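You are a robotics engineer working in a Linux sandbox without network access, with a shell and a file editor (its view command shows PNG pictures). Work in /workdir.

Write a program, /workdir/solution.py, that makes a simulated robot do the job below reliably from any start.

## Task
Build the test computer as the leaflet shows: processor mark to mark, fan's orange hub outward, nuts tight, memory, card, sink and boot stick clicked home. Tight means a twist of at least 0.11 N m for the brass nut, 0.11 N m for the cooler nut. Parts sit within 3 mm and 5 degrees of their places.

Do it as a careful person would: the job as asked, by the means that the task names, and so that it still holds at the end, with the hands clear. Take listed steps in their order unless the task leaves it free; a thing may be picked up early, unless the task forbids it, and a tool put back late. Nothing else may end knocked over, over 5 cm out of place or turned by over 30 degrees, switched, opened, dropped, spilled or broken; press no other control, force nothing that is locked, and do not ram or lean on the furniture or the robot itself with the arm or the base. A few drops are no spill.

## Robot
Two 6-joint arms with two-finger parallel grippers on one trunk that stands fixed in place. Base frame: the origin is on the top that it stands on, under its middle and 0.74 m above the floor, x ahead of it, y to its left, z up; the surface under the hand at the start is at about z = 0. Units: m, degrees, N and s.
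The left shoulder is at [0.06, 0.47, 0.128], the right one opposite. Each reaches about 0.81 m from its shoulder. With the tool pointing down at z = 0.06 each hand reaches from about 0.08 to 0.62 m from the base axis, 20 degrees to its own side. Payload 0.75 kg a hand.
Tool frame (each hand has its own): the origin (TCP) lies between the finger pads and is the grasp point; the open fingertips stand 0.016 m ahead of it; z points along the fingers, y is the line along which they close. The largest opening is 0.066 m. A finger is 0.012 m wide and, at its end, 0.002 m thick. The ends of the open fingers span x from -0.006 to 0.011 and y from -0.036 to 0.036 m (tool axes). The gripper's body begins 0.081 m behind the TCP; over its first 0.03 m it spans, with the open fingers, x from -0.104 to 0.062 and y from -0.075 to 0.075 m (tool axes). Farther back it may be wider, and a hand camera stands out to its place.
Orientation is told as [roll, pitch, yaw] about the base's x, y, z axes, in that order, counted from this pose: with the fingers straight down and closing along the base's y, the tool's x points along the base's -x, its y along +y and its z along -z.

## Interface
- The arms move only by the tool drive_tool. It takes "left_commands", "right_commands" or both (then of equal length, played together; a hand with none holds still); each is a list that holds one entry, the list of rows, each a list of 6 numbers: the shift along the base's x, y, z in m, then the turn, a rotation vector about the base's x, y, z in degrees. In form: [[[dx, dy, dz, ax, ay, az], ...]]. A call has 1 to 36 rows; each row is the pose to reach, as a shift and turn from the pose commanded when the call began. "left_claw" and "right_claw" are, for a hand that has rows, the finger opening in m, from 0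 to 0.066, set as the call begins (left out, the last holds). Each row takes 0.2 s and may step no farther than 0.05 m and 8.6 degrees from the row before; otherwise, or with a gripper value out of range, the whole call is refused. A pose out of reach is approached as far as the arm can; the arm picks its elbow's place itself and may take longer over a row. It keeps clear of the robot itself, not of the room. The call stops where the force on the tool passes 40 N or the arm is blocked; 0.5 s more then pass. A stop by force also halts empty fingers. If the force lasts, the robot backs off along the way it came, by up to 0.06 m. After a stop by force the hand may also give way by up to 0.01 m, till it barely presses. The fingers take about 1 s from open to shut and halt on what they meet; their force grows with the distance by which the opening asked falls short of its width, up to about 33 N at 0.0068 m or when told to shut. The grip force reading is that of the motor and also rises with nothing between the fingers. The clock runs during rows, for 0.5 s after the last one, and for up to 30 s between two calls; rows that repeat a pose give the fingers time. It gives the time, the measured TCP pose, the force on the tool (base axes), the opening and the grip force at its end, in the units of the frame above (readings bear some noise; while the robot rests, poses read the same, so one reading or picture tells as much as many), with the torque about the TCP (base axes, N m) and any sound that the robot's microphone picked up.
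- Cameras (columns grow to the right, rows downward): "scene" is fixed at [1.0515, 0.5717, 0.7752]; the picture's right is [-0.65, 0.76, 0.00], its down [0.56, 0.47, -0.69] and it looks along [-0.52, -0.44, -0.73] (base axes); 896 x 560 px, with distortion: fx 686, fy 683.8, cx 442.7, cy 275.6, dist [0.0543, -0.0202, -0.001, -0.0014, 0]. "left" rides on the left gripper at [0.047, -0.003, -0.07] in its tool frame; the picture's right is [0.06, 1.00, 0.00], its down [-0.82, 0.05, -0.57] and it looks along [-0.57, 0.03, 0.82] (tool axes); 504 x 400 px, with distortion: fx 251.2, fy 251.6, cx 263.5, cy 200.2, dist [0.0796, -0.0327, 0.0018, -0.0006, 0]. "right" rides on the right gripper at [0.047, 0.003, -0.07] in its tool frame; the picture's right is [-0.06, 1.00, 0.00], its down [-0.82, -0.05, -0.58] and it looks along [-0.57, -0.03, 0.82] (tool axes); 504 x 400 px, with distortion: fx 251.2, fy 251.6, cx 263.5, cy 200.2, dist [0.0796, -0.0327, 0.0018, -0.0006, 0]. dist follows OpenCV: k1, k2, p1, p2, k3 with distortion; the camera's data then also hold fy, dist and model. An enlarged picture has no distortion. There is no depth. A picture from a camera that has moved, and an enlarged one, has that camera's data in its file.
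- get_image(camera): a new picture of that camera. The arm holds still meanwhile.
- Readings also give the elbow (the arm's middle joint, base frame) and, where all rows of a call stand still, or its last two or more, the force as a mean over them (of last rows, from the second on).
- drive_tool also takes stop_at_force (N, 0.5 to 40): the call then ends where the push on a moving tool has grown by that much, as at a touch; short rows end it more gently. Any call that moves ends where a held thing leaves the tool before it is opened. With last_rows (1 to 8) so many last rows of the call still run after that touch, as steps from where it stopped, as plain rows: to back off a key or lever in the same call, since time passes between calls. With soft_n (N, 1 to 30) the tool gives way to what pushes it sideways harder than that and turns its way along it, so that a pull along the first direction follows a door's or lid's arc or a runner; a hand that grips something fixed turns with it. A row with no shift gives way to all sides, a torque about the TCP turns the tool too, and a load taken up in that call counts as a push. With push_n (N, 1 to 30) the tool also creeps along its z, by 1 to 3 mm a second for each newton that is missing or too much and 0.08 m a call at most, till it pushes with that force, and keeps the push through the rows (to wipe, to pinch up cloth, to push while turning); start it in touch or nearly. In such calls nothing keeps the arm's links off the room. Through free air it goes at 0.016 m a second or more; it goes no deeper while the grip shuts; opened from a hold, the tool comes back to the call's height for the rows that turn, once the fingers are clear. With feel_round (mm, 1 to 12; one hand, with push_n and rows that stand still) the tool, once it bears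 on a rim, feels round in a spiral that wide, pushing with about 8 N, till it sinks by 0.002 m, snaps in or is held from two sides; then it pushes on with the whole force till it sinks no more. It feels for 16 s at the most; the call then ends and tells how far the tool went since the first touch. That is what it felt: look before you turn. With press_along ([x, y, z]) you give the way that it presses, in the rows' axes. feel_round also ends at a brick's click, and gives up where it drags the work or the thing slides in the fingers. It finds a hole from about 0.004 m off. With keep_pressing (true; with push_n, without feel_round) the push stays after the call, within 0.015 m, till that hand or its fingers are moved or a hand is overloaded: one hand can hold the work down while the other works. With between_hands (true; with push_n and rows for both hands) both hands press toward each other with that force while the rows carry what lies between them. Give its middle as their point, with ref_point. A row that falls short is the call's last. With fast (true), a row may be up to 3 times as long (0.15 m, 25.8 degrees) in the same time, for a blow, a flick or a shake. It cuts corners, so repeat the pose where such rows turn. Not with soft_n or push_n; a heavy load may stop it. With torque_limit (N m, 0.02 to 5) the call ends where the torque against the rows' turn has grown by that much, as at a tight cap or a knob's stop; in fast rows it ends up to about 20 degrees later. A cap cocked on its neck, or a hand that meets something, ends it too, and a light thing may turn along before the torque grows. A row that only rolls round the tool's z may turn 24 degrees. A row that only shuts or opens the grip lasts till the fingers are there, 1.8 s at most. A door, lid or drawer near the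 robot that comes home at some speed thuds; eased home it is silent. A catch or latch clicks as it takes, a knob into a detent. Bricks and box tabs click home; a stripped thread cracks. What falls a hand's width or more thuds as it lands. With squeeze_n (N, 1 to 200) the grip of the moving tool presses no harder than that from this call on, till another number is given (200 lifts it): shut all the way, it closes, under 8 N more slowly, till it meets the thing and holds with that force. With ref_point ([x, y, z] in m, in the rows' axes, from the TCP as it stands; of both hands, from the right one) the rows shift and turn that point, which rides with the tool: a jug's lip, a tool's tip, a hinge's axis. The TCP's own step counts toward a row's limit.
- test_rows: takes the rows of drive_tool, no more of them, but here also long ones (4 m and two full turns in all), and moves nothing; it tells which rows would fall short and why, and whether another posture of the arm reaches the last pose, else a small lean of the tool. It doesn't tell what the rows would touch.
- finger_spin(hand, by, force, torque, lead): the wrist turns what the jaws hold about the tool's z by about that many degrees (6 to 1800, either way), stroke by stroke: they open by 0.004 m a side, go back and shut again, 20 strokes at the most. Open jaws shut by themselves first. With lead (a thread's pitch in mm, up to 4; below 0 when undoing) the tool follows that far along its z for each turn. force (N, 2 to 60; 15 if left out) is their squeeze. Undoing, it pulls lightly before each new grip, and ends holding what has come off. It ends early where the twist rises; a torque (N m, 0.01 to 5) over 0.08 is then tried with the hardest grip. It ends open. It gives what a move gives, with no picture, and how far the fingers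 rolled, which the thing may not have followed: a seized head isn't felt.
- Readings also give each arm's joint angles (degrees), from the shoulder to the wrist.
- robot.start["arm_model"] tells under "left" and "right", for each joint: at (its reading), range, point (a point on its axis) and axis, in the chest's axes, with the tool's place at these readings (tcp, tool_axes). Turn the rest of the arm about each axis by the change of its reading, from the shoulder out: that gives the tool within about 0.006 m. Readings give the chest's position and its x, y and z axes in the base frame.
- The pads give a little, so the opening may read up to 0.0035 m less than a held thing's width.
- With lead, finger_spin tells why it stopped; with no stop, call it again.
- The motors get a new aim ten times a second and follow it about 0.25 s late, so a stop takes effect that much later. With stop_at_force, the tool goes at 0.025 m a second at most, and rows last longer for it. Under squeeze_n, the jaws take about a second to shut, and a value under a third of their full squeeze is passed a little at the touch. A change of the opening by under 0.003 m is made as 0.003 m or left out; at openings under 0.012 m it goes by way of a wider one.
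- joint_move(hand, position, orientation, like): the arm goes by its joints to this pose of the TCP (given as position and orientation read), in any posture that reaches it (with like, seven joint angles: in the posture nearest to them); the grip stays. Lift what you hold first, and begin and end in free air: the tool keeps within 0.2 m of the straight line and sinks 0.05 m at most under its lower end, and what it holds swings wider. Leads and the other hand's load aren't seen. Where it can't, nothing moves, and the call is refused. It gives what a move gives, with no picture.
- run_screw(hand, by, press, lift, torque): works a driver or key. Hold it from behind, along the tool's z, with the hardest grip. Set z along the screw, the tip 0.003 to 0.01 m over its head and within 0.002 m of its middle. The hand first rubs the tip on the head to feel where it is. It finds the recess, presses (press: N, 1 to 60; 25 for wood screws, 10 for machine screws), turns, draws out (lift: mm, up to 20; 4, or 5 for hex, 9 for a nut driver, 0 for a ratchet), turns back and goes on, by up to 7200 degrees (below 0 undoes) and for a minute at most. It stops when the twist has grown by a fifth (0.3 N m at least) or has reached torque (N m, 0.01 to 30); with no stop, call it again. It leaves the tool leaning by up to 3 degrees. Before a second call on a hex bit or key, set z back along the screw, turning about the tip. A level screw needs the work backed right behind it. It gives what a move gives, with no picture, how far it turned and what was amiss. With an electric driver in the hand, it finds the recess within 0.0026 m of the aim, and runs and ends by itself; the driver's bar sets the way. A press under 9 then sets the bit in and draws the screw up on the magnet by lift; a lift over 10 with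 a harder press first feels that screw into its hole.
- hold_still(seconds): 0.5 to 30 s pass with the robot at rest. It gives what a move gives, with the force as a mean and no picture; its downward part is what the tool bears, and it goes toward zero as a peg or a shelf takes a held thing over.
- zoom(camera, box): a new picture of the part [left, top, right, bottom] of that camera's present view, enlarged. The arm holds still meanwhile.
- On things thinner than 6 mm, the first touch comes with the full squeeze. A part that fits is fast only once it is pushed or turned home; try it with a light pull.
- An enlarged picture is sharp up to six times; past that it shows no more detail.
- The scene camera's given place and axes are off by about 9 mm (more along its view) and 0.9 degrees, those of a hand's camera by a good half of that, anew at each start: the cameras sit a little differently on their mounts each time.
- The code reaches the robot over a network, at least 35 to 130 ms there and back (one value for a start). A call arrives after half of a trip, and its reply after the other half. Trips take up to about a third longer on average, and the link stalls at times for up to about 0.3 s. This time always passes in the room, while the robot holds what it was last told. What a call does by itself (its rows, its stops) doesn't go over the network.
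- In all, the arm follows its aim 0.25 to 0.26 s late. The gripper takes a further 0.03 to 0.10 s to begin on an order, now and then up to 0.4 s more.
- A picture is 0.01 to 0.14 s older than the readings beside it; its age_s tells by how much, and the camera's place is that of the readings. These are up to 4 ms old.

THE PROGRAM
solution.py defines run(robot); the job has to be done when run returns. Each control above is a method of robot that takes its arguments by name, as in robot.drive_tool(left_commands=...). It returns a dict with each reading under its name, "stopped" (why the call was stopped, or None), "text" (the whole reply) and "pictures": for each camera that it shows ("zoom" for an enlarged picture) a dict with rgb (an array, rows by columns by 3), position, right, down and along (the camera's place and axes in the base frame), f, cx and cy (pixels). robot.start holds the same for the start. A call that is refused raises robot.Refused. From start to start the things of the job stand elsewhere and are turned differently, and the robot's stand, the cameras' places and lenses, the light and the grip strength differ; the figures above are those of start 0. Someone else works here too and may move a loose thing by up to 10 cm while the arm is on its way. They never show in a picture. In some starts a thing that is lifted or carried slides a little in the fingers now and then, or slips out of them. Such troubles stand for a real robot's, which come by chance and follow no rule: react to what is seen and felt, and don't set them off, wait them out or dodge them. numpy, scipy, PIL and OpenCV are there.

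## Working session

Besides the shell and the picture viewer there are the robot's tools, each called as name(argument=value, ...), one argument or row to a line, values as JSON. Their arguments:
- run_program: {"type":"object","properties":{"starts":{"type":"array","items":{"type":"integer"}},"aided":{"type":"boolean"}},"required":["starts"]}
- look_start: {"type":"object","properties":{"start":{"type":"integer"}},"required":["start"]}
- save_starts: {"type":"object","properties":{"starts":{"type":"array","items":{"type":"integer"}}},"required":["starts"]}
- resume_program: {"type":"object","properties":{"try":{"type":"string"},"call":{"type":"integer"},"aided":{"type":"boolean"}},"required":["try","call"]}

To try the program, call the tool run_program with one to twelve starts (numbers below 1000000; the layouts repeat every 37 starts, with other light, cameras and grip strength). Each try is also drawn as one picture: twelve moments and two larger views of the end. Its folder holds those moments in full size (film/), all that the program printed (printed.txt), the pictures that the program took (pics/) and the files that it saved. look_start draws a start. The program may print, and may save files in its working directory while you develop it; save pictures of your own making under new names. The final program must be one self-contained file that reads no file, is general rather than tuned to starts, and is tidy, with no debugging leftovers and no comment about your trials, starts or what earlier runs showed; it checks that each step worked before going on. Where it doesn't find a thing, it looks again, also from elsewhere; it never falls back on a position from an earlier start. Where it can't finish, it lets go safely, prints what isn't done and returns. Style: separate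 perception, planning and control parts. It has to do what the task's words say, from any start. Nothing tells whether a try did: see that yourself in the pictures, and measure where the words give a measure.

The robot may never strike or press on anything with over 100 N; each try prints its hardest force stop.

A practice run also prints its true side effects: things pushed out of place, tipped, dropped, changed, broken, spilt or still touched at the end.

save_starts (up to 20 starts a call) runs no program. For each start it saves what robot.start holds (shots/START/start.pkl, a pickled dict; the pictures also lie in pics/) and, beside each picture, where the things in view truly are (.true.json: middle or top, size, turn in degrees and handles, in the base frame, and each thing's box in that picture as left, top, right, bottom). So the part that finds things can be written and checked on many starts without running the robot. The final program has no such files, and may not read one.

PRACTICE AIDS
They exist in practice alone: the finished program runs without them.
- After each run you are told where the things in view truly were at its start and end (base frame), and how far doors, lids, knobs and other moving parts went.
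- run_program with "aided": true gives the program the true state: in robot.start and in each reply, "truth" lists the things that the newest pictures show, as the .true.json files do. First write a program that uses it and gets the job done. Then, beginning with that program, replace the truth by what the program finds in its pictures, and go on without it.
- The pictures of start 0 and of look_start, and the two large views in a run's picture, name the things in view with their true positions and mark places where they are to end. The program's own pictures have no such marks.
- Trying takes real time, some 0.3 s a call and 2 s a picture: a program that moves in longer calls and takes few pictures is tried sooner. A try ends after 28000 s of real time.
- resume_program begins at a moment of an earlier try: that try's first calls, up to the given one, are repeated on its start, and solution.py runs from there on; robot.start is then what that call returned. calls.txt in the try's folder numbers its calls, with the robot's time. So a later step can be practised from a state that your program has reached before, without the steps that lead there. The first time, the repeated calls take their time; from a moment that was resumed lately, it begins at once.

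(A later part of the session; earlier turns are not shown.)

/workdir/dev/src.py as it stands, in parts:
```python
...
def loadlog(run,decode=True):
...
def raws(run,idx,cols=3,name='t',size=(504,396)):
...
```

```bash
cd /workdir; sed -n 1,174p src/b_parts.py
```

```text
# ======================================================================================
# The kinds of part: how each may be gripped, how it may lie, and what it takes to seat it
# ======================================================================================


@dataclass
class Pinch:
    """Two opposite faces: their normal, distance, and the spots between them for the pads, best first (mm)."""
    axis: np.ndarray
    width: float
    spots: list
    sweep: float = 60

    def tools(self, inward):
        """Tool poses with their costs, leaning about the line between the pads by up to the sweep from a direction."""
        angles = [angle for angle in np.arange(-180, 180, 7.5) if abs(angle) <= self.sweep]
        for (*spot, cost), angle, side in product(self.spots, angles, (1, -1)):
            along, across = rot(self.axis * angle * DEG) @ inward, side * self.axis
            axes = np.c_[np.cross(across, along), across, along]
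            yield pose(axes, np.array(spot) * MM - axes @ PAD), cost


@dataclass
class Grasps:
    """Tool poses in a part's frame, with the width gripped and a cost for each."""
    tools: np.ndarray
    widths: np.ndarray
    costs: np.ndarray
    checked: dict = field(default_factory=dict)

    @staticmethod
    def listed(entries):
        """Grasps from a list of (tool, width, cost), without repeats."""
        found = {fingerprint(entry[0]): entry for entry in reversed(entries)}
        return Grasps(*map(np.array, zip(*found.values()))) if found else None

    def free(self, index, shape):
        """Whether the open hand keeps clear of the part itself."""
        if index not in self.checked:
            hand = hand_bodies(self.tools[index], opened(self.widths[index], 2.5 * MM))
            self.checked[index] = gap(skin(hand), [(shape, at())], MM) >= 0.15 * MM
        return self.checked[index]


@dataclass(eq=False)
class Kind:
    """Heights are in millimetres above the seat: of its mouth, of the part before it is fastened, and of letting go.
    Pinches serve while it is upright, holds when it has fallen. Of the turns that leave its outline as it is,
    alike ones give other ways to sit in the seat, twins differ in colour, and the same ones can't be told apart."""
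    shape: Shape
    pinches: list
    holds: list
    mouth: float
    snug: float = 0.0
    let_go: float = 0.0
    alike: list = field(default_factory=lambda: [at()])
    twins: list = field(default_factory=lambda: [at()])
    same: list = field(default_factory=lambda: [at()])
    clicks: bool = False
    screws: bool = False
    stands: bool = False
    focus: tuple = (0, 0, 0)
    crown: tuple = (0, 0)
    aside: tuple = (0, 0, 0)
    weight: float = 0.1
    play: float = 0.0

    @cached_property
    def middle(self):
        return (self.shape.low + self.shape.high) / 2

    @cached_property
    def size(self):
        return np.linalg.norm(self.shape.high - self.shape.low) / 2

    @cached_property
    def attitudes(self):
        """The ways in which it stands or lies steadily on a level top, as far as their outlines differ."""
        found = {}
        for tip, yaw in product((0 * X, 90 * X, -90 * X, 90 * Y, -90 * Y, 180 * X), range(0, 360, 15)):
            turned = at(yaw=yaw) @ pose(rot(tip * DEG))
            looks = (pose((turned @ a @ b @ c)[:3, :3]) for a, b, c in product(self.alike, self.twins, self.same))
            extent = np.abs(pose(rot(tip * DEG))[:3, :3]) @ (self.shape.high - self.shape.low)
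            if extent[:2].min() > 0.24 * extent[2]:
                found.setdefault(min(map(fingerprint, looks)), turned[:3, :3])
        return sorted(found.values(), key=lambda axes: -round(axes[2, 2]))

    @cached_property
    def grasps(self):
        found = []
        for pinch in self.pinches:
            inward = -Z if abs(pinch.axis[2]) < 0.5 else X
            for tool, cost in pinch.tools(inward):
                found += [(turn @ tool, pinch.width * MM, cost) for turn in self.alike]
        return Grasps.listed(found)

    def righted(self, place):
        """The most upright of the poses that can't be told from a given one."""
        return max((place @ turn for turn in self.same), key=lambda each: 10 * each[2, 2] + np.trace(each))

    def lying_grasps(self, place):
        """Grasps from above on a part that lies any way: deep enough to reach its faces, yet clear of what it lies on."""
        found = []
        for hold, turn in product(self.holds, self.alike):
            down = -(place @ turn)[2, :3]
            if abs(hold.axis @ down) > 0.8:
                continue
            floor = (self.shape.skin @ down).max()
            for tool, cost in hold.tools(unit(down - hold.axis * (hold.axis @ down))):
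                lowest = (carry(tool, TIP) @ down).max() + abs(hold.axis @ down) * hold.width * MM / 2
                for lift in max(lowest - floor + 0.8 * MM, 0) + np.array([0, 2.5 * MM]):
                    if lift * (tool[:3, 2] @ down) < 4.9 * MM and lift * abs(tool[:3, 0] @ down) < 3 * MM:
                        found.append((turn @ shift(-lift * down) @ tool, hold.width * MM, cost + 4 + lift / MM))
        return Grasps.listed(found)


def fingerprint(matrix):
    return np.round(matrix[:3] * [99.7, 99.7, 99.7, 1997]).astype(int).tobytes()


def turns(count, axis=Z, centre=(0, 0, 0)):
    return [turn_about(axis * 2 * np.pi * index / count, np.array(centre) * MM) for index in range(count)]


def grid(xs, ys, zs, middle=(0, 0), cost=0.0):
    """Spots for the pads: the worse the farther from the middle, and each level a little worse than the one before."""
    return [(x, y, z, cost + np.hypot(x - middle[0], y - middle[1]) / 15 + 0.4 * rank)
            for x, y, (rank, z) in product(xs, ys, enumerate(zs))]


def nut_kind(colour):
    return Kind(nut(colour), [Pinch(Y, 15.7, grid([0], [0], (8, 9.5, 12)))],
                [Pinch(Y, 15.7, grid([0], [0], [7.9])), Pinch(Z, 12.9, grid([0], [0], [6.45]))],
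                mouth=7.2, snug=4.2, alike=turns(24), stands=True, screws=True)


BOARD = Kind(board(), [Pinch(Y, 44.5, grid([3.4], [0], (4.8, 5.6, 6.4), (3.4, 0)), 45),
                       Pinch(X, 44.5, grid([20], [16.6], (4.8, 5.6, 6.4), (20, 0)), 45)], [], mouth=9, weight=3)
BRASS_NUT, COOLER_NUT = nut_kind(BRASS), nut_kind(GUNMETAL)
COIN = Kind(coin(), [Pinch(X, 3.2, grid([0], [0], (15, 17, 19)), 0)], [Pinch(Y, 20, grid([0], [0], [10]))],
            mouth=8.4, alike=turns(24, X, (0, 0, 10)), play=4.5)
SINK = Kind(sink(), [Pinch(X, 24, grid([0], (0, -9, 9), (9, 12))), Pinch(Y, 36, grid([0], [0], (9, 12)))],
            [Pinch(axis, width, grid([0], [0], [8.5])) for axis, width in ((X, 24), (Y, 36), (Z, 17))],
            mouth=3.5, snug=1.1, alike=turns(2), clicks=True, stands=True)
PROCESSOR = Kind(processor(), [Pinch(axis, 35, grid([0], [0], (5.6, 6.3, 7, 7.6)), 40) for axis in (X, Y)],
                 [Pinch(axis, 35, grid([0], [0], [2.3])) for axis in (X, Y)], mouth=2, twins=turns(4), stands=True)
CONTACT_FRAME = Kind(
    contact_frame(),
    [Pinch(Y, 56, grid((0, -18, 18), [0], (5, 5.8, 6.6))), Pinch(X, 56, grid([0], (0, -18, 18), (5, 5.8, 6.6))),
     Pinch(Y, 5.45, grid([0], (25.3, -25.3), (5, 5.8, 6.6))), Pinch(X, 5.45, grid((25.3, -25.3), [0], (5, 5.8, 6.6)))],
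    [Pinch(Y, 5.45, grid((0, -15, 15), (25.3, -25.3), [3.25])), Pinch(X, 5.45, grid((25.3, -25.3), (0, -15, 15), [3.25])),
     Pinch(Z, 6.5, grid((25.3, -25.3), (25.3, 0, -25.3), [3.25]) + grid([0], (25.3, -25.3), [3.25]))],
    mouth=4.7, same=[a @ b for a, b in product(turns(4), turns(2, X, (0, 0, 3.25)))], stands=True)
COOLER = Kind(cooler(), [Pinch(Y, 40, grid((0, -22, 22), [0], (92, 99)), 100)],
              [Pinch(Y, 40, grid((-28, 28), [0], (80, 95))), Pinch(X, 18.2, grid([0], (-50, 50), [9.5])),
               Pinch(X, 35.6, grid([0], (-12, 12), [4]))], mouth=10, weight=3, stands=True)
FAN = Kind(fan(), [Pinch(Y, 25, grid([0], [0], [77]) + grid((-30, 30), [0], [74]), 100)],
           [Pinch(Y, 25, grid((-35, 0, 35), [0], (75, 5)) + grid((-35, 35), [0], [40]))],
           mouth=45, let_go=10, twins=turns(2), same=turns(4, Y, (0, 0, 40)), weight=1, aside=(0, -6, 0), stands=True)
MEMORY = Kind(memory(), [Pinch(Y, 6.6, grid((0, -15, 15, -30, 30, -50, 52), [0], (29, 34)), 100)],
              [Pinch(Y, 6.6, grid((0, -25, 25, -52, 52), [0], (30, 17))), Pinch(Z, 40, grid((0, -20, 20, -40, 40), [0], [20]))],
              mouth=4.5, snug=0.7, twins=turns(2), clicks=True, weight=0.3)
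CARD_TAB = Pinch(Z, 1.6, grid([14], [111], [111.2]))
CARD = Kind(card(), [Pinch(X, 30.8, grid([14.6], (0, -20, 20, -45, 45), [92], (14.6, 0))
                           + grid([14.6], (0, -20, 20), (76, 62), (14.6, 0), 2), 100)],
            [Pinch(X, 30.8, grid([14.6], (0, -35, 35, -70, 80), (95, 22), (14.6, 0)) + grid([14.6], (-70, 80), [58], (14.6, 0)))],
            mouth=8.2, snug=1.6, clicks=True, focus=(7, 55, 55), crown=(4, 0), weight=3)
BOOT_STICK = Kind(boot_stick(), [Pinch(X, 9.1, grid([0], (0, -5, 5), (36, 41, 31, 26, 21)), 90),
                                 Pinch(Y, 18, grid([0], [0], (36, 41, 22)), 90)],
                  [Pinch(axis, width, grid([0], [0], (28, 38, 18))) for axis, width in ((X, 9.1), (Y, 18))],
                  mouth=7.6, snug=4, same=turns(2), clicks=True)
DRIVE = Kind(drive(), [Pinch(Y, 9.7, grid((0, -20, 20), [0], [88]), 100)],
             [Pinch(Y, 9.7, grid((-28, 0, 28), [0], (92, 8)) + grid((-28, 28), [0], [50]))],
             mouth=31, same=turns(2), weight=0.6)
```

```bash
cd /workdir; ./lg 018_start229 | awk '/===== 11/{f=1} f' | cut -c1-170; echo; ./lg 018_start238 | awk '/SURVEY|===== 9/{f=1} f' | cut -c1-330
```

```text
[195 244] ===== 11 memory stick
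[196 244] twins memory stick scene [ 982.86 -982.86] 1011
[196 244] ROUTE memory stick [('l', 8, 8), ('l', 2, 45), ('r', 2, 45), ('r', 5, 15)] True
[205 264] grip memory stick 5.3 6.6 33.3
[207 265] taken [-15.79 2.78 -1.99] 5.3 [-3.8 -0.3 2.3 0.3 -2.6 -0.2]
[213 277] meet 0.85 [2.73 5.39 2. ] [ 6.86 -7.63 1.9 ]
[215 278] meet 0.84 [-2.51 -1.69 1.4 ] [ 6.86 -7.63 1.9 ]
[216 279] grip memory stick 5.3 6.6 33.0
[219 282] passed [-0.9 -0. -0.9 -0. -0.5 0.1]
[230 302] enter 0 1.07
[246 314] STUCK [ 3. -0.3 5.2 0.9 -3.9 -0. ]
[252 321] enter 0 0.96
[268 332] STUCK [ 2.8 -0.3 4.6 -0.3 -2. 0.1]
[274 341] enter 0 0.98
[293 357] enter 1 0.29
[306 368] enter 2 1.57
[322 380] STUCK [ 3.4 -0.1 4.5 0.4 -2.4 0.3]
memory stick: the memory stick sticks in its place
[325 383] TROUBLE Trouble('the memory stick sticks in its place') 
[326 387] ROUTE memory stick [('r', 0, 4), ('r', 4, 5)] False
[335 393] enter 0 0.57
[353 407] STUCK [ 0.5 0.8 1.3 0.7 -1. 0.4]
[359 414] enter 0 0.73
[383 434] REVIEW memory stick [T, T] True 0.7 0.86 [ 0.5 0.5 0.7 -0.1 0.1 0.4]
[394 446] TEXT heard: snap
[396 448] ===== 12 memory stick
[397 448] twins memory stick scene [ 946.25 -946.25] 964
[397 448] ROUTE memory stick [('l', 7, 8), ('l', 2, 49), ('r', 2, 49), ('r', 4, 23)] True
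[406 467] grip memory stick 5.3 6.6 33.5
[409 468] taken [-5.2 0.53 -2.4 ] 5.3 [-0.6 -0.5 -0.2 0.3 -0.9 -0.3]
[414 480] TIME UP
time up
[414 480] RSS 414 cpu 96.03

[36 56] SURVEY [('brass nut', array([145.2, 295.1, 4. , 0.1, 0.1, 0.3])), ('brass nut', array([145.2, 220.9, 3.8, 0.1, 0.1, 0.7])), ('brass nut', array([150.4, 453.8, -0.
[55 76] frame [-35.2 17.7 0. -0. 0. 0.2]
[55 76] ===== 0 main board
[55 76] ROUTE main board [('r', 1, 15), ('r', 2, 15)] False
[61 87] grip main board 44.3 44.5 32.9
[63 88] taken [-0.2 -0.4 -9. ] 44.3 [-0.3 -0. 0.3 -0.4 -0.5 -0.1]
[72 98] enter 0 0.16
[83 106] REVIEW main board [T, T] True 0.0 -0.04 [-0.1 0.4 -0.2 -0.1 0. -0.3]
[83 106] ===== 8 cooler nut
[83 106] ROUTE cooler nut [('l', 3, 22), ('l', 3, 23)] False
[94 129] grip cooler nut 14.8 15.7 32.6
[96 131] taken [ 1.4 0.4 -3.9] 14.8 [-0.5 0.1 0. -0.1 -0.2 0.7]
[105 139] enter 0 0.39
[112 144] REVIEW cooler nut [T, T] True 4.2 3.79 [-0.3 -0. 3.8 0. 0.2 1.4]
[112 144] ===== 9 cooler nut
cooler nut: no room for the hand
[112 144] TROUBLE Trouble('no room for the hand') 
[120 192] locate cooler nut 13 0.83 0.96 2 [-61.9 272.4 2.4 -0.4 -0.6 -4.2]
cooler nut: no room for the hand
[120 192] TROUBLE Trouble('no room for the hand') 
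[128 241] locate cooler nut 13 0.83 1.19 2 [-62. 272.4 2.4 -0.4 -0.5 -3.9]
cooler nut: no room for the hand
[128 241] TROUBLE Trouble('no room for the hand') 
[136 287] locate cooler nut 13 0.81 1.01 2 [-62. 272.4 2.5 -0.4 -0.6 -4. ]
cooler nut: no room for the hand
[136 287] TROUBLE Trouble('no room for the hand') 
[144 333] locate cooler nut 13 0.86 0.85 1 [-62.4 272.7 1.6 -0.4 -0.5 -3.6]
[167 414] locate cooler nut 1 0.59 -2.45 2 [ 91.4 308.1 28.2 72.3 -0.1 0.3]
[194 486] TIME UP
time up
[194 486] RSS 410 cpu 582.68
```

```bash
cd /workdir; ./lg 018_start226 | cut -c1-150 | head -60; echo;  ./lg 018_start227 | awk '/===== 16/{f=1} f' | cut -c1-170
```

```text
[35 52] SURVEY [('brass nut', array([145.3, 258.5, 4.1, 0.1, 0.1, -3.5])), ('brass nut', array([145.2, 221.4, 4.1, 0. , 0. , 2.8])), ('brass nut', arr
[56 73] frame [-34.7 16.4 0. -0. 0. 0.2]
[56 73] ===== 0 main board
[56 73] ROUTE main board [('r', 2, 15), ('r', 2, 15)] False
[65 91] grip main board 44.3 44.5 33.4
[67 92] taken [-0.21 0.69 -8.7 ] 44.3 [ 0.5 -0. 0.5 0.1 1. -0. ]
[68 96] STOPPED stopped in row 9 (right hand): the held thing left the tool; the commanded pose is now the measured one
[68 96] TEXT stopped in row 9 (right hand): the held thing left the tool; the commanded pose is now the measured one
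main board: it slipped out of the right hand
[68 96] TROUBLE Dropped('it slipped out of the right hand') 
[82 162] locate main board 11 0.66 0.09 3 [ 29.9 -83.4 25.1 -4. 5.9 -4.7]
[82 162] ROUTE main board [('r', 3, 10), ('r', 3, 15)] False
[91 207] grip main board 44.0 44.5 33.2
[93 208] taken [ 0.29 0.8 -8.5 ] 44.0 [ 0.2 -0.1 0.5 -0.1 0.7 -0.3]
[104 217] enter 0 0.44
[111 222] REVIEW main board [T, T] True 0.0 -0.9 [ 0. 0.8 -1.3 0.2 -0. -0.1]
[111 222] ===== 3 coin cell
[111 222] ROUTE coin cell [('l', 2, 15), ('l', 2, 90), ('r', 2, 90), ('r', 3, 30)] True
[121 241] grip coin cell 1.9 3.2 33.2
[123 242] taken [-0.1 -0.3 -3.3] 1.9 [-0.2 -0.2 0.3 0.1 0.2 -0.1]
[131 254] meet 0.86 [-1.6 -0.4 -1.3] [ 6. -5. -0.19]
[132 254] REFUSED it found no way there; nothing moved
[133 256] REFUSED it found no way there; nothing moved
[134 257] REFUSED it found no way there; nothing moved
[135 258] meet 0.8 [ 1. 2.4 -1.7] [ 6. -5. -0.19]
[136 259] grip coin cell 2.2 3.2 33.2
[139 262] passed [-0.2 0. 0.4 -0.2 -0.4 0. ]
[150 275] enter 0 0.56
[158 280] REVIEW coin cell [T, T] True 0.0 -0.74 [ 0.2 0. -0.7 -0. 0.5 0.3]
[158 280] ===== 4 chipset sink
[158 280] ROUTE chipset sink [('l', 7, 22), ('l', 1, 39), ('r', 1, 39), ('r', 5, 45)] True
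[168 307] grip chipset sink 22.9 24.0 32.6
[170 309] taken [ 1.9 -0.5 -3.6] 22.9 [-1.1 -0. -0.3 -0. -1.1 -0.3]
[176 323] meet 0.64 [4.69 7.2 2.9 ] [ 6. -7. 1.11]
[177 323] REFUSED it found no way there; nothing moved
[178 324] REFUSED it found no way there; nothing moved
[179 325] REFUSED it found no way there; nothing moved
[180 326] meet 0.61 [ 1.8 4.2 -0.4] [ 6. -7. 1.11]
[181 327] grip chipset sink 22.9 24.0 32.7
[184 330] passed [ 0.3 -0. 0.1 0.2 0.3 0. ]
[195 343] enter 0 0.91
[208 353] TEXT heard: snap
[211 356] ===== 5 processor
[212 356] twins processor scene [194.21 156.42 162.42 160.42] 402
[215 367] twins processor left [426.08 1.39 27.39 17.39] 456
[215 367] ROUTE processor [('l', 2, 15), ('l', 4, 15), ('r', 3, 30), ('r', 3, 30)] False
[224 387] grip processor 34.7 35.0 32.7
[226 389] taken [ 0.5 -0.2 -3.8] 34.7 [ 0.2 0.8 -0.3 1.3 -0.4 -0.3]
[234 398] ROUTE processor [('r', 3, 30), ('r', 3, 30)] False
[243 412] grip processor 36.3 35.0 33.2
[245 413] taken [ 1.1 0.6 -4.6] 36.3 [ 0.4 0.1 -0.7 0. 0.7 0.4]
[254 421] enter 0 0.61
[265 429] REVIEW processor [T, T] True 0.0 0.83 [ 0.4 0.3 0.5 -0.3 0.8 -0.2]
[265 429] ===== 6 contact frame
[265 429] ROUTE contact frame [('l', 4, 15), ('l', 5, 15), ('r', 4, 30), ('r', 3, 30)] False
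[275 469] grip contact frame 4.0 5.45 33.3
[277 470] taken [-0.3 0.2 -3.3] 4.0 [ 1.7 0.1 -1.2 0.9 1.8 1.1]
[284 478] ROUTE contact frame [('r', 4, 30), ('r', 3, 30)] False
[285 485] TIME UP
time up

[171 222] ===== 16 slim drive
[171 222] ROUTE slim drive [('l', 1, 23), ('l', 3, 23)] False
[179 237] grip slim drive 8.6 9.7 33.0
slim drive: it slipped out of the left hand
[180 238] TROUBLE Dropped('it slipped out of the left hand') 
[181 239] STOPPED stopped in row 1 (left hand): the held thing left the tool; the commanded pose is now the measured one
[181 239] TEXT stopped in row 1 (left hand): the held thing left the tool; the commanded pose is now the measured one
[192 260] locate slim drive 11 0.84 0.79 3 [ 10.1 300.9 4.7 -0.1 -0.2 0.4]
[192 260] ROUTE slim drive [('l', 2, 23), ('l', 3, 23)] False
[201 305] grip slim drive 8.6 9.7 33.0
[203 306] taken [-0.51 -1.5 -3.8 ] 8.6 [-4.5 0.1 -0.8 -0.3 -2.8 0.3]
[211 314] enter 0 0.48
[219 320] REVIEW slim drive [T, T] True 0.0 -0.14 [-0.8 0. -0.4 0. 0.3 0. ]
[219 320] ===== end
Not done: brass nut on the board, brass nut on the board, coin cell, chipset sink, processor, contact frame, tower cooler, cooler nut, cooler nut, fan, memory stick, memo
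[220 327] RSS 444 cpu 117.55
```

```bash
cd /workdir; for s in 273 347 384; do echo == $s; grep -E "go |nut|stance|grip" runs/018_start$s/log.txt | grep -v '#' | tr -s ' ' | cut -c1-150 | tail -13; done; sed -n 470,560p src/g_planning.py
```

```text
== 273
[38 66] locate cooler nut 13 0.73 0.86 3 [ 32.1 443.1 3.4 -0.1 -0.4 -7.3]
[38 66] stance 0.78 [-1. 0. 0.] [-0. -0.17 -0.98]
[60 102] nut [ 32.8 443.1 6. -2.2 -6. 0.2]
[61 103] grip cooler nut 15.1 15.7 33.4
[62 106] go 20 1.0 [ 1.14 0.45 -0.29 -0.13 -0.22 0.14] [-10.4 0.01 0.38] [ 0.04 -0.31 -0.11] 15.4
[64 111] go -20 1.9 [ -4.04 1.29 -5.12 0.11 -11.24 0.17] [-0.4 -0.4 0.4] [ 0.04 -0.2 0.1 ] 0.0
[66 116] go 20 2.8 [ 0.2 2.23 -2.29 0.13 -0.45 0.42] [-8.31 0.32 4.38] [ 0.04 -0.11 -0.05] 0.0
[68 121] go -20 3.7 [-0.13 0.35 -1.95 -0.08 0.08 -0.04] [ 6.3 -0.1 0.71] [ 0.03 -0.08 0.04] 0.0
[70 127] go 20 4.6 [-0.07 1.54 -0.32 -0.09 -0.05 0.24] [-7.6 1.21 2.58] [-0.04 -0.19 -0.05] 0.0
[72 132] go -20 5.5 [ 0.59 -0.51 -0.15 -0.15 -0.34 -0.3 ] [ 5.2 -1.01 -0.69] [-0.03 -0.04 0.02] 0.0
[74 138] go 20 6.4 [ 0.74 0.55 1.38 -0.1 -0.22 0.17] [-8.8 -0.19 0.68] [-0.06 -0.21 -0.04] 0.0
[76 141] go 0 7.3 [ 1.89 -0.51 1.69 -0.07 -0.72 -0.21] [ 8.7 -1.41 -0.68] [ 0.01 -0.06 0.05] 0.0
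[78 142] go 0 14 [-0.11 0.03 0.16 0.03 -0.24 0.08] [-0.89 -0.71 -3.9 ] [-0.01 -0.2 -0.02] 0.0
== 347
[21 22] guess brass nut [146. 258. 4.] 0.63 19 2.32 2.32
[21 22] guess brass nut [145. 222. 4.] 0.63 16 2.17 2.17
[21 22] guess brass nut [141. 261. 4.] 0.54 19 0.92 0.92
[22 22] guess brass nut [145. 222. 4.] 0.6 16 2.15 2.15
[23 22] guess cooler nut [137. 311. 4.] 0.68 21 1.78 1.78
[23 22] guess cooler nut [135. 313. 4.] 0.55 21 1.36 1.36
[37 61] locate cooler nut 13 0.68 0.55 3 [ 31.4 443.3 3.6 -0.2 -0.5 -7.2]
[37 61] stance 0.78 [-1. 0. 0.] [-0. -0.17 -0.98]
 S.straddle(hand,nut,st,opened(st.width,3*MM)); log('nut',dd(at(),nut.pose)); S.grip(hand,nut,st); hand.held_width=None
src.Missing: the fingers don't get round the cooler nut
== 384
[24 22] guess cooler nut [138. 309. 4.] 0.91 21 2.22 2.22
[24 22] guess cooler nut [-43. 381. 107.] 0.46 43 1.08 1.08
[24 22] guess cooler nut [136. 310. 5.] 0.66 21 2.09 2.09
[24 22] guess cooler nut [139. 309. 3.] 0.82 21 2.19 2.19
[25 22] guess cooler nut [-39. 337. 4.] 0.45 25 1.03 1.03
[25 22] guess cooler nut [-63. 347. 28.] 0.81 9 0.0 0.0
[27 34] guess cooler nut [ -7. 227. 15.] 0.61 25 0.87 0.87
[31 46] guess cooler nut [ 49. -174. -0.] 0.49 15 0.66 0.66
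[31 46] guess cooler nut [ 81. -174. -0.] 0.52 14 0.76 0.76
[39 65] locate cooler nut 13 0.74 0.77 3 [ 31.8 443.7 19.5 179.5 12.3 0.5]
[39 65] stance 0.78 [-1. 0. 0.] [-0. -0.17 -0.98]
 S.straddle(hand,nut,st,opened(st.width,3*MM)); log('nut',dd(at(),nut.pose)); S.grip(hand,nut,st); hand.held_width=None
src.Missing: the fingers don't get round the cooler nut
    cost: float


def lies_flat(part):
    """Whether a part that is too broad for the fingers lies on its broad side."""
    return part.kind in (FAN, CARD, DRIVE) and abs(part.pose[2, (part.shape.high - part.shape.low).argmin()]) > 0.8


def best_swing(world, part, swings, opening):
    """Of some swings, the one that is easiest for its arm and leaves the hand the most room."""
    obstacles, best = world.obstacles([part]), None
    for swing in swings:
        smooth = np.abs(np.diff(swing.arm.joints_for(swing.tools)[0], axis=0)).max() < 30 * DEG
        swing.cost += posture_cost(swing.arm, swing.tools).max() if smooth else np.inf
    for swing in sorted(swings, key=lambda swing: swing.cost):
        if swing.cost >= (best.cost if best else 60):
            break
        swing.cost += max(hand_cost(tool, opening, obstacles) + link_cost(swing.arm, tool, obstacles) for tool in swing.tools[::3])
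        swing.cost += hand_cost(swing.tools[0], opening, [part.body])
        best = swing if swing.cost < (best.cost if best else 60) else best
    if best is None:
        raise Trouble(f"no room to raise the {part.name}")
    return best


def plan_rearing(world, card):
    """Lift the card by the tab of its bracket until it stands on its far end. At first the pads slip round on the tab."""
    place, swings = card.pose, []
    spin, angles = unit(np.cross(place[:3, 1], Z)), np.linspace(0, np.arccos(place[2, 1]), 13)
    hinge = min(carry(place, np.array([[0, -80, 58], [30, -80, 58]]) * MM), key=lambda corner: corner[2])
    places = [turn_about(spin * angle, hinge) @ place for angle in angles]
    for arm, (grasp, _), slip in product(world.arms.values(), CARD_TAB.tools(-X * np.sign(place[2, 0])), (35, 50, 65)):
        tools = [turn_about(-spin * min(angle, slip * DEG), carry(each @ grasp, PAD)) @ each @ grasp
                 for angle, each in zip(angles, places)]
        swings.append(Swing(arm, np.array(tools), place, places[-1], slip / 20 + max(lean_cost(np.array(tools))) / 2))
    return best_swing(world, card, swings, NARROWEST)


def plan_tipping(world, part):
    """Push a slab's narrow face forward and up with the shut fingertips until the slab stands on the opposite one."""
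    place, half, swings = part.pose, (part.shape.high - part.shape.low) / 2, []
    thin, loose = half.argmin(), world.obstacles([part, world.table])
    up, relief = place[:3, thin] * np.sign(place[2, thin]), Relief(world.bodies([part]), BENCH_LOW, BENCH_HIGH)
    for axis, sign in product({0, 1, 2} - {thin}, (1, -1)):
        ahead = sign * place[:3, axis]
        hinge, touch = part.middle + ahead * half[axis] - up * half[thin], part.middle - ahead * half[axis] + 0.35 * up * half[thin]
        level, angles = unit(ahead * [1, 1, 0]), np.linspace(0, np.arccos(-ahead[2]), 16)
        moves = [shift(level * 8 * MM * min(angle / (25 * DEG), 1)) @ turn_about(np.cross(up, ahead) * angle, hinge) for angle in angles]
        tips = [touch - 6 * MM * level] + [carry(move, touch + 2 * MM * ahead) for move in moves]
        after = moves[-1] @ place
        foot = carry(after, part.shape.skin)
        ground = relief.under(foot[foot[:, 2] < foot[:, 2].min() + 2 * MM] + 4 * MM * np.array([[level], [-level]]))
        cost = 40 * half[axis] + 6 * (np.ptp(ground) > 2 * MM) + 3 * angles[-1]
        cost += 30 * ((foot[:, :2] < BENCH_LOW) | (foot[:, :2] > BENCH_HIGH)).any()
        cost += 20 * any(gap(carry(move @ place, part.shape.skin), loose, 4 * MM) < 4 * MM for move in moves[5::5])
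        for arm, lean, roll in product(world.arms.values(), (25, 35, 45, 55), range(0, 360, 90)):
            along = rot(np.cross(level, Z) * lean * DEG) @ -Z
            across = rot(along * roll * DEG) @ np.cross(level, Z)
            axes = np.c_[np.cross(across, along), across, along]
            tools = [pose(axes, tip - axes @ TIP[(TIP @ axes.T @ level).argmax()] if roll % 180 == 0 else tip - axes @ TIP.mean(axis=0))
                     for tip in tips]
            swings.append(Swing(arm, np.array(tools), place, after, cost + abs(lean - 45) / 10 + 2 * (roll % 180 == 0)))
    return best_swing(world, part, swings, 0)


def plan_wiggle(world, arm, nut):
    """Tool poses that twist and rock a gripped nut off a thin wall, on which it may be wedged."""
    tool, foot, obstacles = arm.tool.pose, nut.pose[:3, 3], world.obstacles([nut, world.table])

    def cost(turn):
        turned = raised(3 * MM)(turn_about(turn, foot) @ tool)
        return posture_cost(arm, turned) + hand_cost(turned, arm.opening, obstacles) - 9 * np.linalg.norm(turn)

    turns = [min((axis * sign * angle * DEG for angle in (35, 20, 10)), key=cost)
             for axis, sign in product((tool[:3, 2], tool[:3, 0], tool[:3, 1]), (1, -1))]
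    return np.array([raised(1.5 * MM * (index + 1))(turn_about(turn, foot) @ tool) for index, turn in enumerate(turns + [0 * Z])])


def plan_pick(world, part):
    """A stance for taking a part up at all."""
    obstacles = world.obstacles([part])
    return best_stance(take for grasps in (part.kind.grasps, part.kind.lying_grasps(part.pose)) if grasps
                       for take in takings(world, part, grasps, obstacles))


def plan_aside(world, part):
    """A stance for leaving a held part in its holder, or else on a free spot of the table, as upright as may be."""
    arm, obstacles = world.holder(part), world.obstacles(world.family(part))
    choices = [[part.holder]] if part.holder is not None else []
    for _, attitudes in groupby(part.kind.attitudes, lambda axes: round(axes[2, 2])):
        places = [at(x, y * arm.side, yaw=yaw) @ pose(axes, -Z * (part.shape.corners @ axes[2]).min())
```

```bash
cd /workdir; cat > /tmp/a.py <<'E'
from src import *
L=loadlog('018_start228',False)
for i in list(range(208,222))+list(range(227,237)):
    n,k,r=L[i]
    if n=='zoom': print(i,n,k['camera']); continue
    h=k.get('hand') or ('left' if 'left_commands' in k else 'right')
    print(i,n,h,np.round(np.array(k.get('position',[0,0,0]))*1e3,1),np.round(np.array(r[h+'_position'])*1e3,1),np.round(r[h+'_joint angles'],1),r[h+'_force'],r[h+'_opening'])
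raws(L,[211,212,215+1,217,229,230,234],3)
E
./py /tmp/a.py; grep -E '^\[(20[89]|21[0-9]|22[0-9]|23[0-5]) ' runs/018_start228/log.txt | grep '#' | tr -s ' '
```

```text
208 drive_tool left [0. 0. 0.] [415.4  29.7 290.3] [ 60.1  11.7   0.   79.7 -39.3  44.6 -20.1] [-3.8, 7.4, -3.0] 0.0053
209 zoom left
210 drive_tool right [0. 0. 0.] [ 283.2 -503.2  270.1] [ -8.7 -33.6   0.  113.3   0.2  86.7  -8.3] [2.7, -0.4, 2.6] 0.0136
211 drive_tool right [0. 0. 0.] [395.  -33.3 305.5] [ 61.    6.2   0.   86.6 -41.3  37.8 156.4] [-4.4, -5.7, -1.9] 0.0136
212 zoom right
213 joint_move right [414.3 -25.5 308.3] [412.6 -26.5 294.8] [ 59.2   9.    0.   85.2 -41.1  35.1 156.1] [-4.3, -6.3, -2.7] 0.0136
214 joint_move right [407.6 -29.6 319.7] [411.4 -27.3 299. ] [ 59.2   8.5   0.   85.1 -40.7  35.1 155.7] [3.0, 5.7, 0.0] 0.0136
215 joint_move right [410.  -24.3 301.8] [411.3 -25.6 293.7] [ 59.2   9.    0.   85.2 -40.   35.  155.4] [-1.0, -1.7, 0.9] 0.0136
216 zoom right
217 joint_move right [427.6 -15.5 296.2] [421.3 -14.3 285.6] [ 58.5  11.8   0.   83.1 -39.4  33.4 154.1] [-6.4, -7.1, -0.8] 0.0136
218 joint_move right [430.1 -18.7 290.1] [422.5 -13.6 285.1] [ 58.5  12.    0.   83.  -40.   33.2 155. ] [-3.9, 0.6, 4.2] 0.0133
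219 joint_move right [430.4 -22.2 297.9] [422.7 -14.2 282.9] [ 58.1  12.    0.   83.  -37.9  33.1 153.1] [-3.0, 0.4, 1.0] 0.0139
220 joint_move right [432.5 -23.6 298.3] [422.9 -14.2 283.2] [ 58.   11.9   0.   83.  -37.8  33.  153. ] [-2.5, 1.4, 0.3] 0.0133
221 drive_tool right [0. 0. 0.] [424.5 -15.6 283.7] [ 57.8  11.9   0.   83.  -37.6  32.9 152.7] [-1.5, -0.4, 1.1] 0.0
227 zoom left
228 drive_tool right [0. 0. 0.] [399.6 -37.6 305.1] [ 58.    5.7   0.   85.8 -29.3  36.6 146.8] [-3.3, -6.9, -2.5] 0.013
229 zoom right
230 joint_move right [418.6 -30.8 304.8] [416.2 -31.8 291.1] [ 56.4   8.4   0.   85.2 -29.5  33.7 147.5] [-4.4, -5.5, -2.7] 0.013
231 joint_move right [404.1 -27.7 317.2] [407.2 -25.3 293.8] [ 57.7   8.3   0.   84.9 -29.8  34.  148. ] [0.8, 2.4, -2.7] 0.013
232 joint_move right [414.1 -28.9 301.8] [411.3 -28.1 290.5] [ 57.1   8.5   0.   85.  -29.6  34.1 147.6] [-3.0, -3.8, -2.0] 0.013
233 joint_move right [409.9 -31.8 317.9] [411.7 -28.8 295.6] [ 57.1   8.1   0.   84.9 -30.2  33.9 148.1] [3.2, 4.9, 0.3] 0.013
234 zoom right
235 joint_move right [427.  -17.3 294.6] [424.3 -18.  280.2] [ 56.4  11.4   0.   83.4 -30.4  31.9 148.5] [-4.6, -6.8, -2.0] 0.013
236 drive_tool right [0. 0. 0.] [424.8 -17.4 279.8] [ 56.3  11.7   0.   82.9 -29.8  32.2 148. ] [2.0, 4.0, -0.3] 0.0053
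[209 299] #93 left memory stick: ok s=0.71 n=238 z=0.7 [-0.1 0.1 -0.1] [-0. 0.1 0.2]
[212 305] #94 right memory stick: ok s=0.53 n=262 z=1.7 [ 1.3 2.2 -1. ] [0.7 0.1 0.9]
[216 308] #95 right memory stick: ok s=0.47 n=294 z=1.4 [ 1.1 0.1 -0.8] [-0.1 -0. -0. ]
[227 323] #96 left memory stick: ok s=0.71 n=240 z=0.4 [-0.1 0.1 0.1] [-0. 0.1 0.1]
[229 327] #97 right memory stick: ok s=0.52 n=283 z=1.1 [-0.1 1. -0.7] [0.5 0.1 0.3]
[234 331] #98 right memory stick: ok s=0.47 n=311 z=0.7 [ 0.2 -0.2 -0.4] [0.1 0. 0. ]
```

```bash
cd /workdir; cp -r src bak/src_018; grep -n -B1 -A12 "^class Seat" src/*.py | cut -d- -f3- ; grep -n "Seat(" src/*.py | grep -v "Step(" | cut -c1-170; grep -n -A8 "def top_near" src/*.py| cut -d- -f3-; grep -n -A6 "^def opened" src/*.py | cut -d- -f3-; grep -n "^PAD\|^TIP\|^WIDEST\|^JOSTLED\|^ASTRAY" src/*.py; cat dev/ed.py; cat src/f_eyes.py
```

```text
@dataclass(eq=False)
src/e_estimate.py:250:class Seat:
    """Where a part is to end, relative to the thing that takes it."""
    base: Thing
    local: np.ndarray

    @property
    def pose(self):
        return self.base.pose @ self.local
src/i_skills.py:294:        hand, seat = self.use(stance.arm), Seat(base, inverse(base.pose) @ stance.place)
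src/j_job.py:142:        return Seat(seat.base, seat.local @ turn)
src/j_job.py:160:            seat = Seat(seat.base, inverse(seat.base.pose) @ stance.place)
src/a_geometry.py:166:    def top_near(self, point):
        """The height of the highest solid within a fingertip of a point of the ground plan."""
        near = (np.abs(self.middles[:, :2] - point) < self.halves[:, :2] + 2 * MM).all(axis=1)
        return (self.middles + self.halves)[near, 2].max()

    @cached_property
    def skin(self):
        """Points all over the surface, closer together on small solids."""
        points = []
src/b_models.py:215:def opened(width, margin):
    return float(np.clip(width + 2 * margin, NARROWEST, WIDEST))


def hand_bodies(tool, opening):
    """The two blades first, then the bulkier pieces of a hand."""
    fingers = [(shapes[side], tool @ shift(Y * side * opening / 2)) for shapes in (BLADES, KNUCKLES) for side in (1, -1)]
src/b_models.py:210:PAD = np.array([3.3, 0, 11.3]) * MM
src/b_models.py:211:TIP = np.array([[-1.3, 0, 15.3], [8.4, 0, 15.3]]) * MM
src/f_eyes.py:5:JOSTLED = spread((0.5, 0.5, 0.05), (0.02, 0.02, 0.2))
src/f_eyes.py:7:ASTRAY = spread((3, 3, 2), (4, 4, 6))
def sub(f,a,b,n=1):
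    f='/workdir/src/'+f if not f.startswith('/') else f
    s=open(f).read(); assert s.count(a)>=1,(f,a); assert n!=1 or s.count(a)==1,(f,a,s.count(a)); open(f,'w').write(s.replace(a,b))
def cut(f,a,b,new):
    """replace from the start of a up to (not including) b"""
    f='/workdir/src/'+f; s=open(f).read(); assert s.count(a)==1,(f,a,s.count(a)); i=s.index(a); j=len(s) if b is None else s.index(b,i+1); open(f,'w').write(s[:i]+new+s[j:])
# ======================================================================================
# Perception: taking pictures and finding the things in them
# ======================================================================================

JOSTLED = spread((0.5, 0.5, 0.05), (0.02, 0.02, 0.2))
SHOVED = spread((45, 45, 0.05), (0.02, 0.02, 8))
ASTRAY = spread((3, 3, 2), (4, 4, 6))
TUMBLED = spread((4, 4, 4), (9, 9, 10))
TILTS = np.array([0 * X] + [rot(Z * turn * DEG) @ X * tilt * DEG for tilt in (8, 18, 30, 45) for turn in range(0, 360, 45)])
BENCH_LOW, BENCH_HIGH = np.array([-0.33, -0.56]), np.array([0.22, 0.56])


def first_look(robot):
    """The readings and the pictures once the arms have come to rest."""
    readings = robot.hold_still(seconds=2)
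    return {**readings, "pictures": {name: robot.get_image(camera=name)["pictures"][name] for name in ("scene", *SIDES)}}


class Eyes:
    """Takes pictures and lets them correct the estimate."""

    def __init__(self, robot, world, start):
        self.robot, self.world, self.estimate = robot, world, world.estimate
        cameras = {"scene": world.scene, **{name: arm.camera for name, arm in world.arms.items()}}
        self.plain = {name: View(start["pictures"][name], camera) for name, camera in cameras.items()}

    def view(self, name, points=None, closest=6.0):
        """A picture from the scene camera or a hand's, enlarged on some points if they are given."""
        plain = self.plain[name]
        size, middle = plain.size, plain.size / 2
        if points is not None:
            plain.pose = plain.camera.pose
            pixels = plain.project(points)[0]
            size = plain.size * np.clip(1.1 * (np.ptp(pixels, axis=0) / plain.size).max(), 1 / closest, 1)
            middle = np.clip((pixels.min(axis=0) + pixels.max(axis=0)) / 2, size / 2, plain.size - size / 2)
        box = np.round(np.r_[middle - size / 2, middle + size / 2]).astype(int).tolist()
        for _ in range(3):
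            picture = self.robot.zoom(camera=name, box=box)["pictures"]["zoom"]
            crept = 0 if name == "scene" else self.world.arms[name].read_camera(picture)
            note("crept", crept / MM) if crept > 0.6 * MM else None
            if crept < 1.2 * MM:
                break
        return View(picture, plain.camera)

    def close_up(self, name, shape, places, margin=0.025):
        corners = np.concatenate([carry(place, shape.corners) for place in places])
        return self.view(name, np.concatenate([corners + margin * way for way in (X, -X, Y, -Y)]))

    def occluders(self, view, things):
        bodies = self.world.bodies(things) + [(PLINTH, arm.shoulder.pose) for arm in self.world.arms.values()]
        for arm in self.world.arms.values():
            own = view.camera is arm.camera
            bodies += hand_bodies(arm.tool.pose, arm.opening)[:4] if own else arm.bodies()
        return bodies

    def match(self, view, root, things, effort=1):
        view.pose = view.camera.pose
        trace = tracer(view, [thing.body for thing in things], self.occluders(view, things))
        points = trace(at(), 8, 100).points
        centre = points.mean(axis=0) if len(points) else root.pose[:3, 3]
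        return fit(view, trace, centre, self.estimate.doubt(root, view.camera, centre), effort)

    def measure(self, view, root, things=None, slack=None, effort=1, least=0.45):
        """Fit things that hang together with root, which may have moved by slack. Tells whether they were seen."""
        things = self.world.family(root) if things is None else things
        if slack is not None:
            self.estimate.loosen(root, slack)
        found = self.match(view, root, things, effort)
        seen = found.count >= 25 and found.support >= least and found.surprise < 7
        note("measure", view, root, things, found, seen)
        if seen:
            self.estimate.update(root, view.camera, found)
        elif slack is not None:
            self.estimate.loosen(root, -slack)
        view.pose = view.camera.pose
        return seen

    def measure_fingers(self, view, arm, effort=1):
        """Learn where the camera sits on the hand from the fingers in its picture."""
        view.pose, centre = arm.camera.pose, arm.tool.pose[:3, 3]
        found = fit(view, finger_tracer(view, arm.tool.pose, arm.opening), centre,
                    self.estimate.doubt(arm.tool, arm.camera, centre), effort)
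        note("fingers", view, arm.tool, [], found, found.support > 0.6)
        if found.support > 0.6:
            found.information /= 4
            self.estimate.update(arm.tool, arm.camera, found)
        return found.support > 0.6

    def fixtures(self, without=()):
        """The trays and what stands untouched in their holders."""
        world = self.world
        return [world.table] + [thing for thing in world.things[2:]
                                if thing.known and thing.parent is world.table and thing not in without and not thing.moved]

    def bearings(self, view, base, part):
        """Fit what is round a part's place on a base. Tells whether that was seen."""
        world = self.world
        if base is world.table:
            return self.measure(view, base, self.fixtures([part]))
        on_frame = [thing for thing in world.family(world.frame) if thing is not part]
        on_board = [thing for thing in on_frame if world.board in thing.lineage()]
        seen = bool(on_board) and self.measure(view, world.board, on_board)
        if base is world.frame:
            self.estimate.loosen(world.board, JOSTLED * bool(on_board))
            seen |= self.measure(view, base, [thing for thing in on_frame if thing not in on_board])
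        return seen

    def inspect(self, camera, part, base, slack=None, places=(), effort=1, least=0.45):
        """One picture of a part, of other places for it and of what is round them. Tells what of it was seen."""
        view = self.close_up(camera, part.shape, (part.pose, *places), 0.025 if effort < 5 else 0.06)
        placed = base is not None and self.bearings(view, base, part)
        return placed, self.measure(view, part, slack=slack, effort=effort, least=least)

    def find_frame(self):
        """Find the frame anew in the scene camera's view, even if it has been moved."""
        frame = self.world.frame
        view = self.close_up("scene", frame.shape, [frame.pose], 0.06)
        return any(self.measure(view, frame, slack=slack, effort=effort, least=0.5) for slack, effort in ((16 * JOSTLED, 3), (SHOVED, 12)))

    def confirm(self, camera, part, slack=World.RESTING):
        """Whether a part that no hand holds is seen about where it is thought to be."""
        self.estimate.loosen(self.world.frame, JOSTLED)
        return self.inspect(camera, part, part.parent, slack)[1] or self.inspect(camera, part, part.parent, ASTRAY, effort=3)[1]

    def guesses(self, clues, part, near, reach, fallen):
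        """Poses that a view suggests for a part within reach of a point. Fallen parts may lie any way."""
        kind, spacing = part.kind, np.clip(part.kind.size / 3.5, 3.5 * MM, 12 * MM)
        spots = np.array(list(product(*map(np.arange, BENCH_LOW, BENCH_HIGH, [spacing] * 2))))
        spots = spots[np.linalg.norm(spots - near[:2], axis=1) < reach]
        attitudes = [axes for axes in kind.attitudes if fallen or not kind.stands or axes[2, 2] > 0.99]
        relief = Relief(self.world.bodies([part]), BENCH_LOW, BENCH_HIGH)
        if kind.stands and not fallen:
            spots = spots[relief.under(spots) < (TRAY_RIM + 1) * MM]
        found = likely_places(clues, relief, part.shape, attitudes, TILTS if fallen else TILTS[:1], spots, 10 if fallen else 8)
        across, up = 0.7 * spacing / MM, max(0.5 * spacing / MM, 2.5) if fallen else 1
        doubt = spread((across, across, up), (8, 8, 10) if fallen else (1, 1, 10))
        haunts = part.haunts + [place for last in part.haunts[-1:] for place in landings(relief, part.shape, last)]
        return found + [place for place in haunts if np.linalg.norm(place[:2, 3] - near[:2]) < reach + kind.size], doubt

    def spot(self, camera, view, parts, near, reach, fallen=False, ruled_out=()):
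        """Look in a view for parts whose places aren't known, but not at points that have been ruled out."""
        if not parts:
            return
        clues = Clues(view, self.occluders(view, []))
        for other in self.world.parts:
            if other.known and any(other.kind.size == part.kind.size for part in parts):
                clues.explain(other.body)
        for part in parts:
            last = part.pose
            guesses, doubt = self.guesses(clues, part, near, reach, fallen)
            guesses = [place for place in guesses if all(
                np.linalg.norm(carry(place, part.kind.middle) - point) > 0.012 for point in ruled_out)]
            if self.pick_out(camera, clues, part, guesses, doubt):
                part.known, part.moved = True, part.moved or np.abs(part.pose - last)[:3, 3].max() > 3 * MM
                clues.explain(part.body)
            else:
                part.local = last

    def sight_of(self, camera, part):
        """A picture of where a part seems to lie, with the camera's place put right by the things round it."""
        view = self.close_up(camera, part.shape, [part.pose], 0.045)
        self.measure(view, self.world.table, self.fixtures([part]))
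        self.measure(view, self.world.frame, slack=JOSTLED)
        return Clues(view, self.occluders(view, [part]))

    def locate(self, part, sights):
        """Settle from several pictures how a part lies. Tells whether they bear it out."""
        guesses, doubt = [part.pose], TUMBLED + spread(40 * part.kind.size, 0)
        for sight in sights[:2]:
            guesses += self.guesses(sight, part, part.middle, 0.015 + 0.3 * part.kind.size, True)[0][:6]
        best = max((fit_in_all(sights, part.shape, place, doubt) for place in guesses),
                   key=lambda found: found.merit + 0.03 * found.place[2, 2])
        flipped = [best.place @ turn_about(axis * np.pi, part.kind.middle) for axis in (X, Y, Z)]
        best = max([best] + [fit_in_all(sights, part.shape, place, doubt) for place in flipped if part.kind.size > 0.04],
                   key=lambda found: found.merit - 0.01 * (found is not best))
        place = part.kind.righted(best.place)
        note("locate", part.name, len(guesses), best.support, best.colours, best.witnesses, dd(at(), place))
        self.estimate.attach(part, self.world.table, place, restated(best.doubt + spread(0.7, 0.5), place[:3, :3].T, part.kind.middle))
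        return best.support + 0.06 * np.clip(best.colours, 0, 1) > 0.52 and best.colours > -0.7 and best.witnesses >= 2

    def pick_out(self, camera, clues, part, guesses, doubt):
        """Fit a part at each guessed pose, and try the best fits in a picture of their own."""
        def put(place, share):
            self.estimate.attach(part, self.world.table, place, restated(doubt * share, place[:3, :3].T, part.kind.middle))

        fits, rivals = [], {other.shape for other in self.world.parts if other.kind.size == part.kind.size}
        for guess in guesses:
            put(guess, 1)
            found = self.match(clues.view, part, [part], 4 if part.kind.size > 0.1 else 2)
            place = found.change @ guess
            colours = {shape: clues.score(shape, place[:3, :3], place[None, :3, 3], 0.2)[0] for shape in rivals}
            note("guess", part.name, np.round(place[:3, 3] / MM), found.support, found.count, colours[part.shape], max(colours.values())) if found.support > 0.45 else None
            coloured = max(colours, key=colours.get) is part.shape and colours[part.shape] > (0.5 if found.count < 150 else -1)
            in_view = clues.view.inside(clues.view.project(carry(place, part.shape.corners))[0]).mean() > 0.7
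            if found.count >= 10 and found.support > 0.52 and coloured and in_view:
                fits.append((found.support + 0.1 * colours[part.shape], place))
        for _, place in sorted(fits, key=lambda entry: -entry[0])[:3]:
            put(place, 0.2)
            if self.measure(self.close_up(camera, part.shape, [place], 0.015), part, [part], effort=2, least=0.52):
                return True
        return False

    def tell_apart(self, camera, part):
        """Turn a part into that one of its look-alike poses whose colours suit a picture. Tells whether the picture settles it."""
        view = self.close_up(camera, part.shape, [part.pose], 0.03)
        self.measure(view, part, slack=World.RESTING)
        scores, count = Clues(view, self.occluders(view, [part])).contest(part.shape, [part.pose @ turn for turn in part.kind.twins])
        second, best = np.sort(scores)[-2:]
        note("twins", part.name, camera, scores, count)
        settled = count > 25 and best - second > 0.6 * count / len(scores) * 2
        if settled and scores.argmax():
            self.estimate.attach(part, part.parent, part.local @ part.kind.twins[scores.argmax()], 4 * World.RESTING)
        return settled
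```

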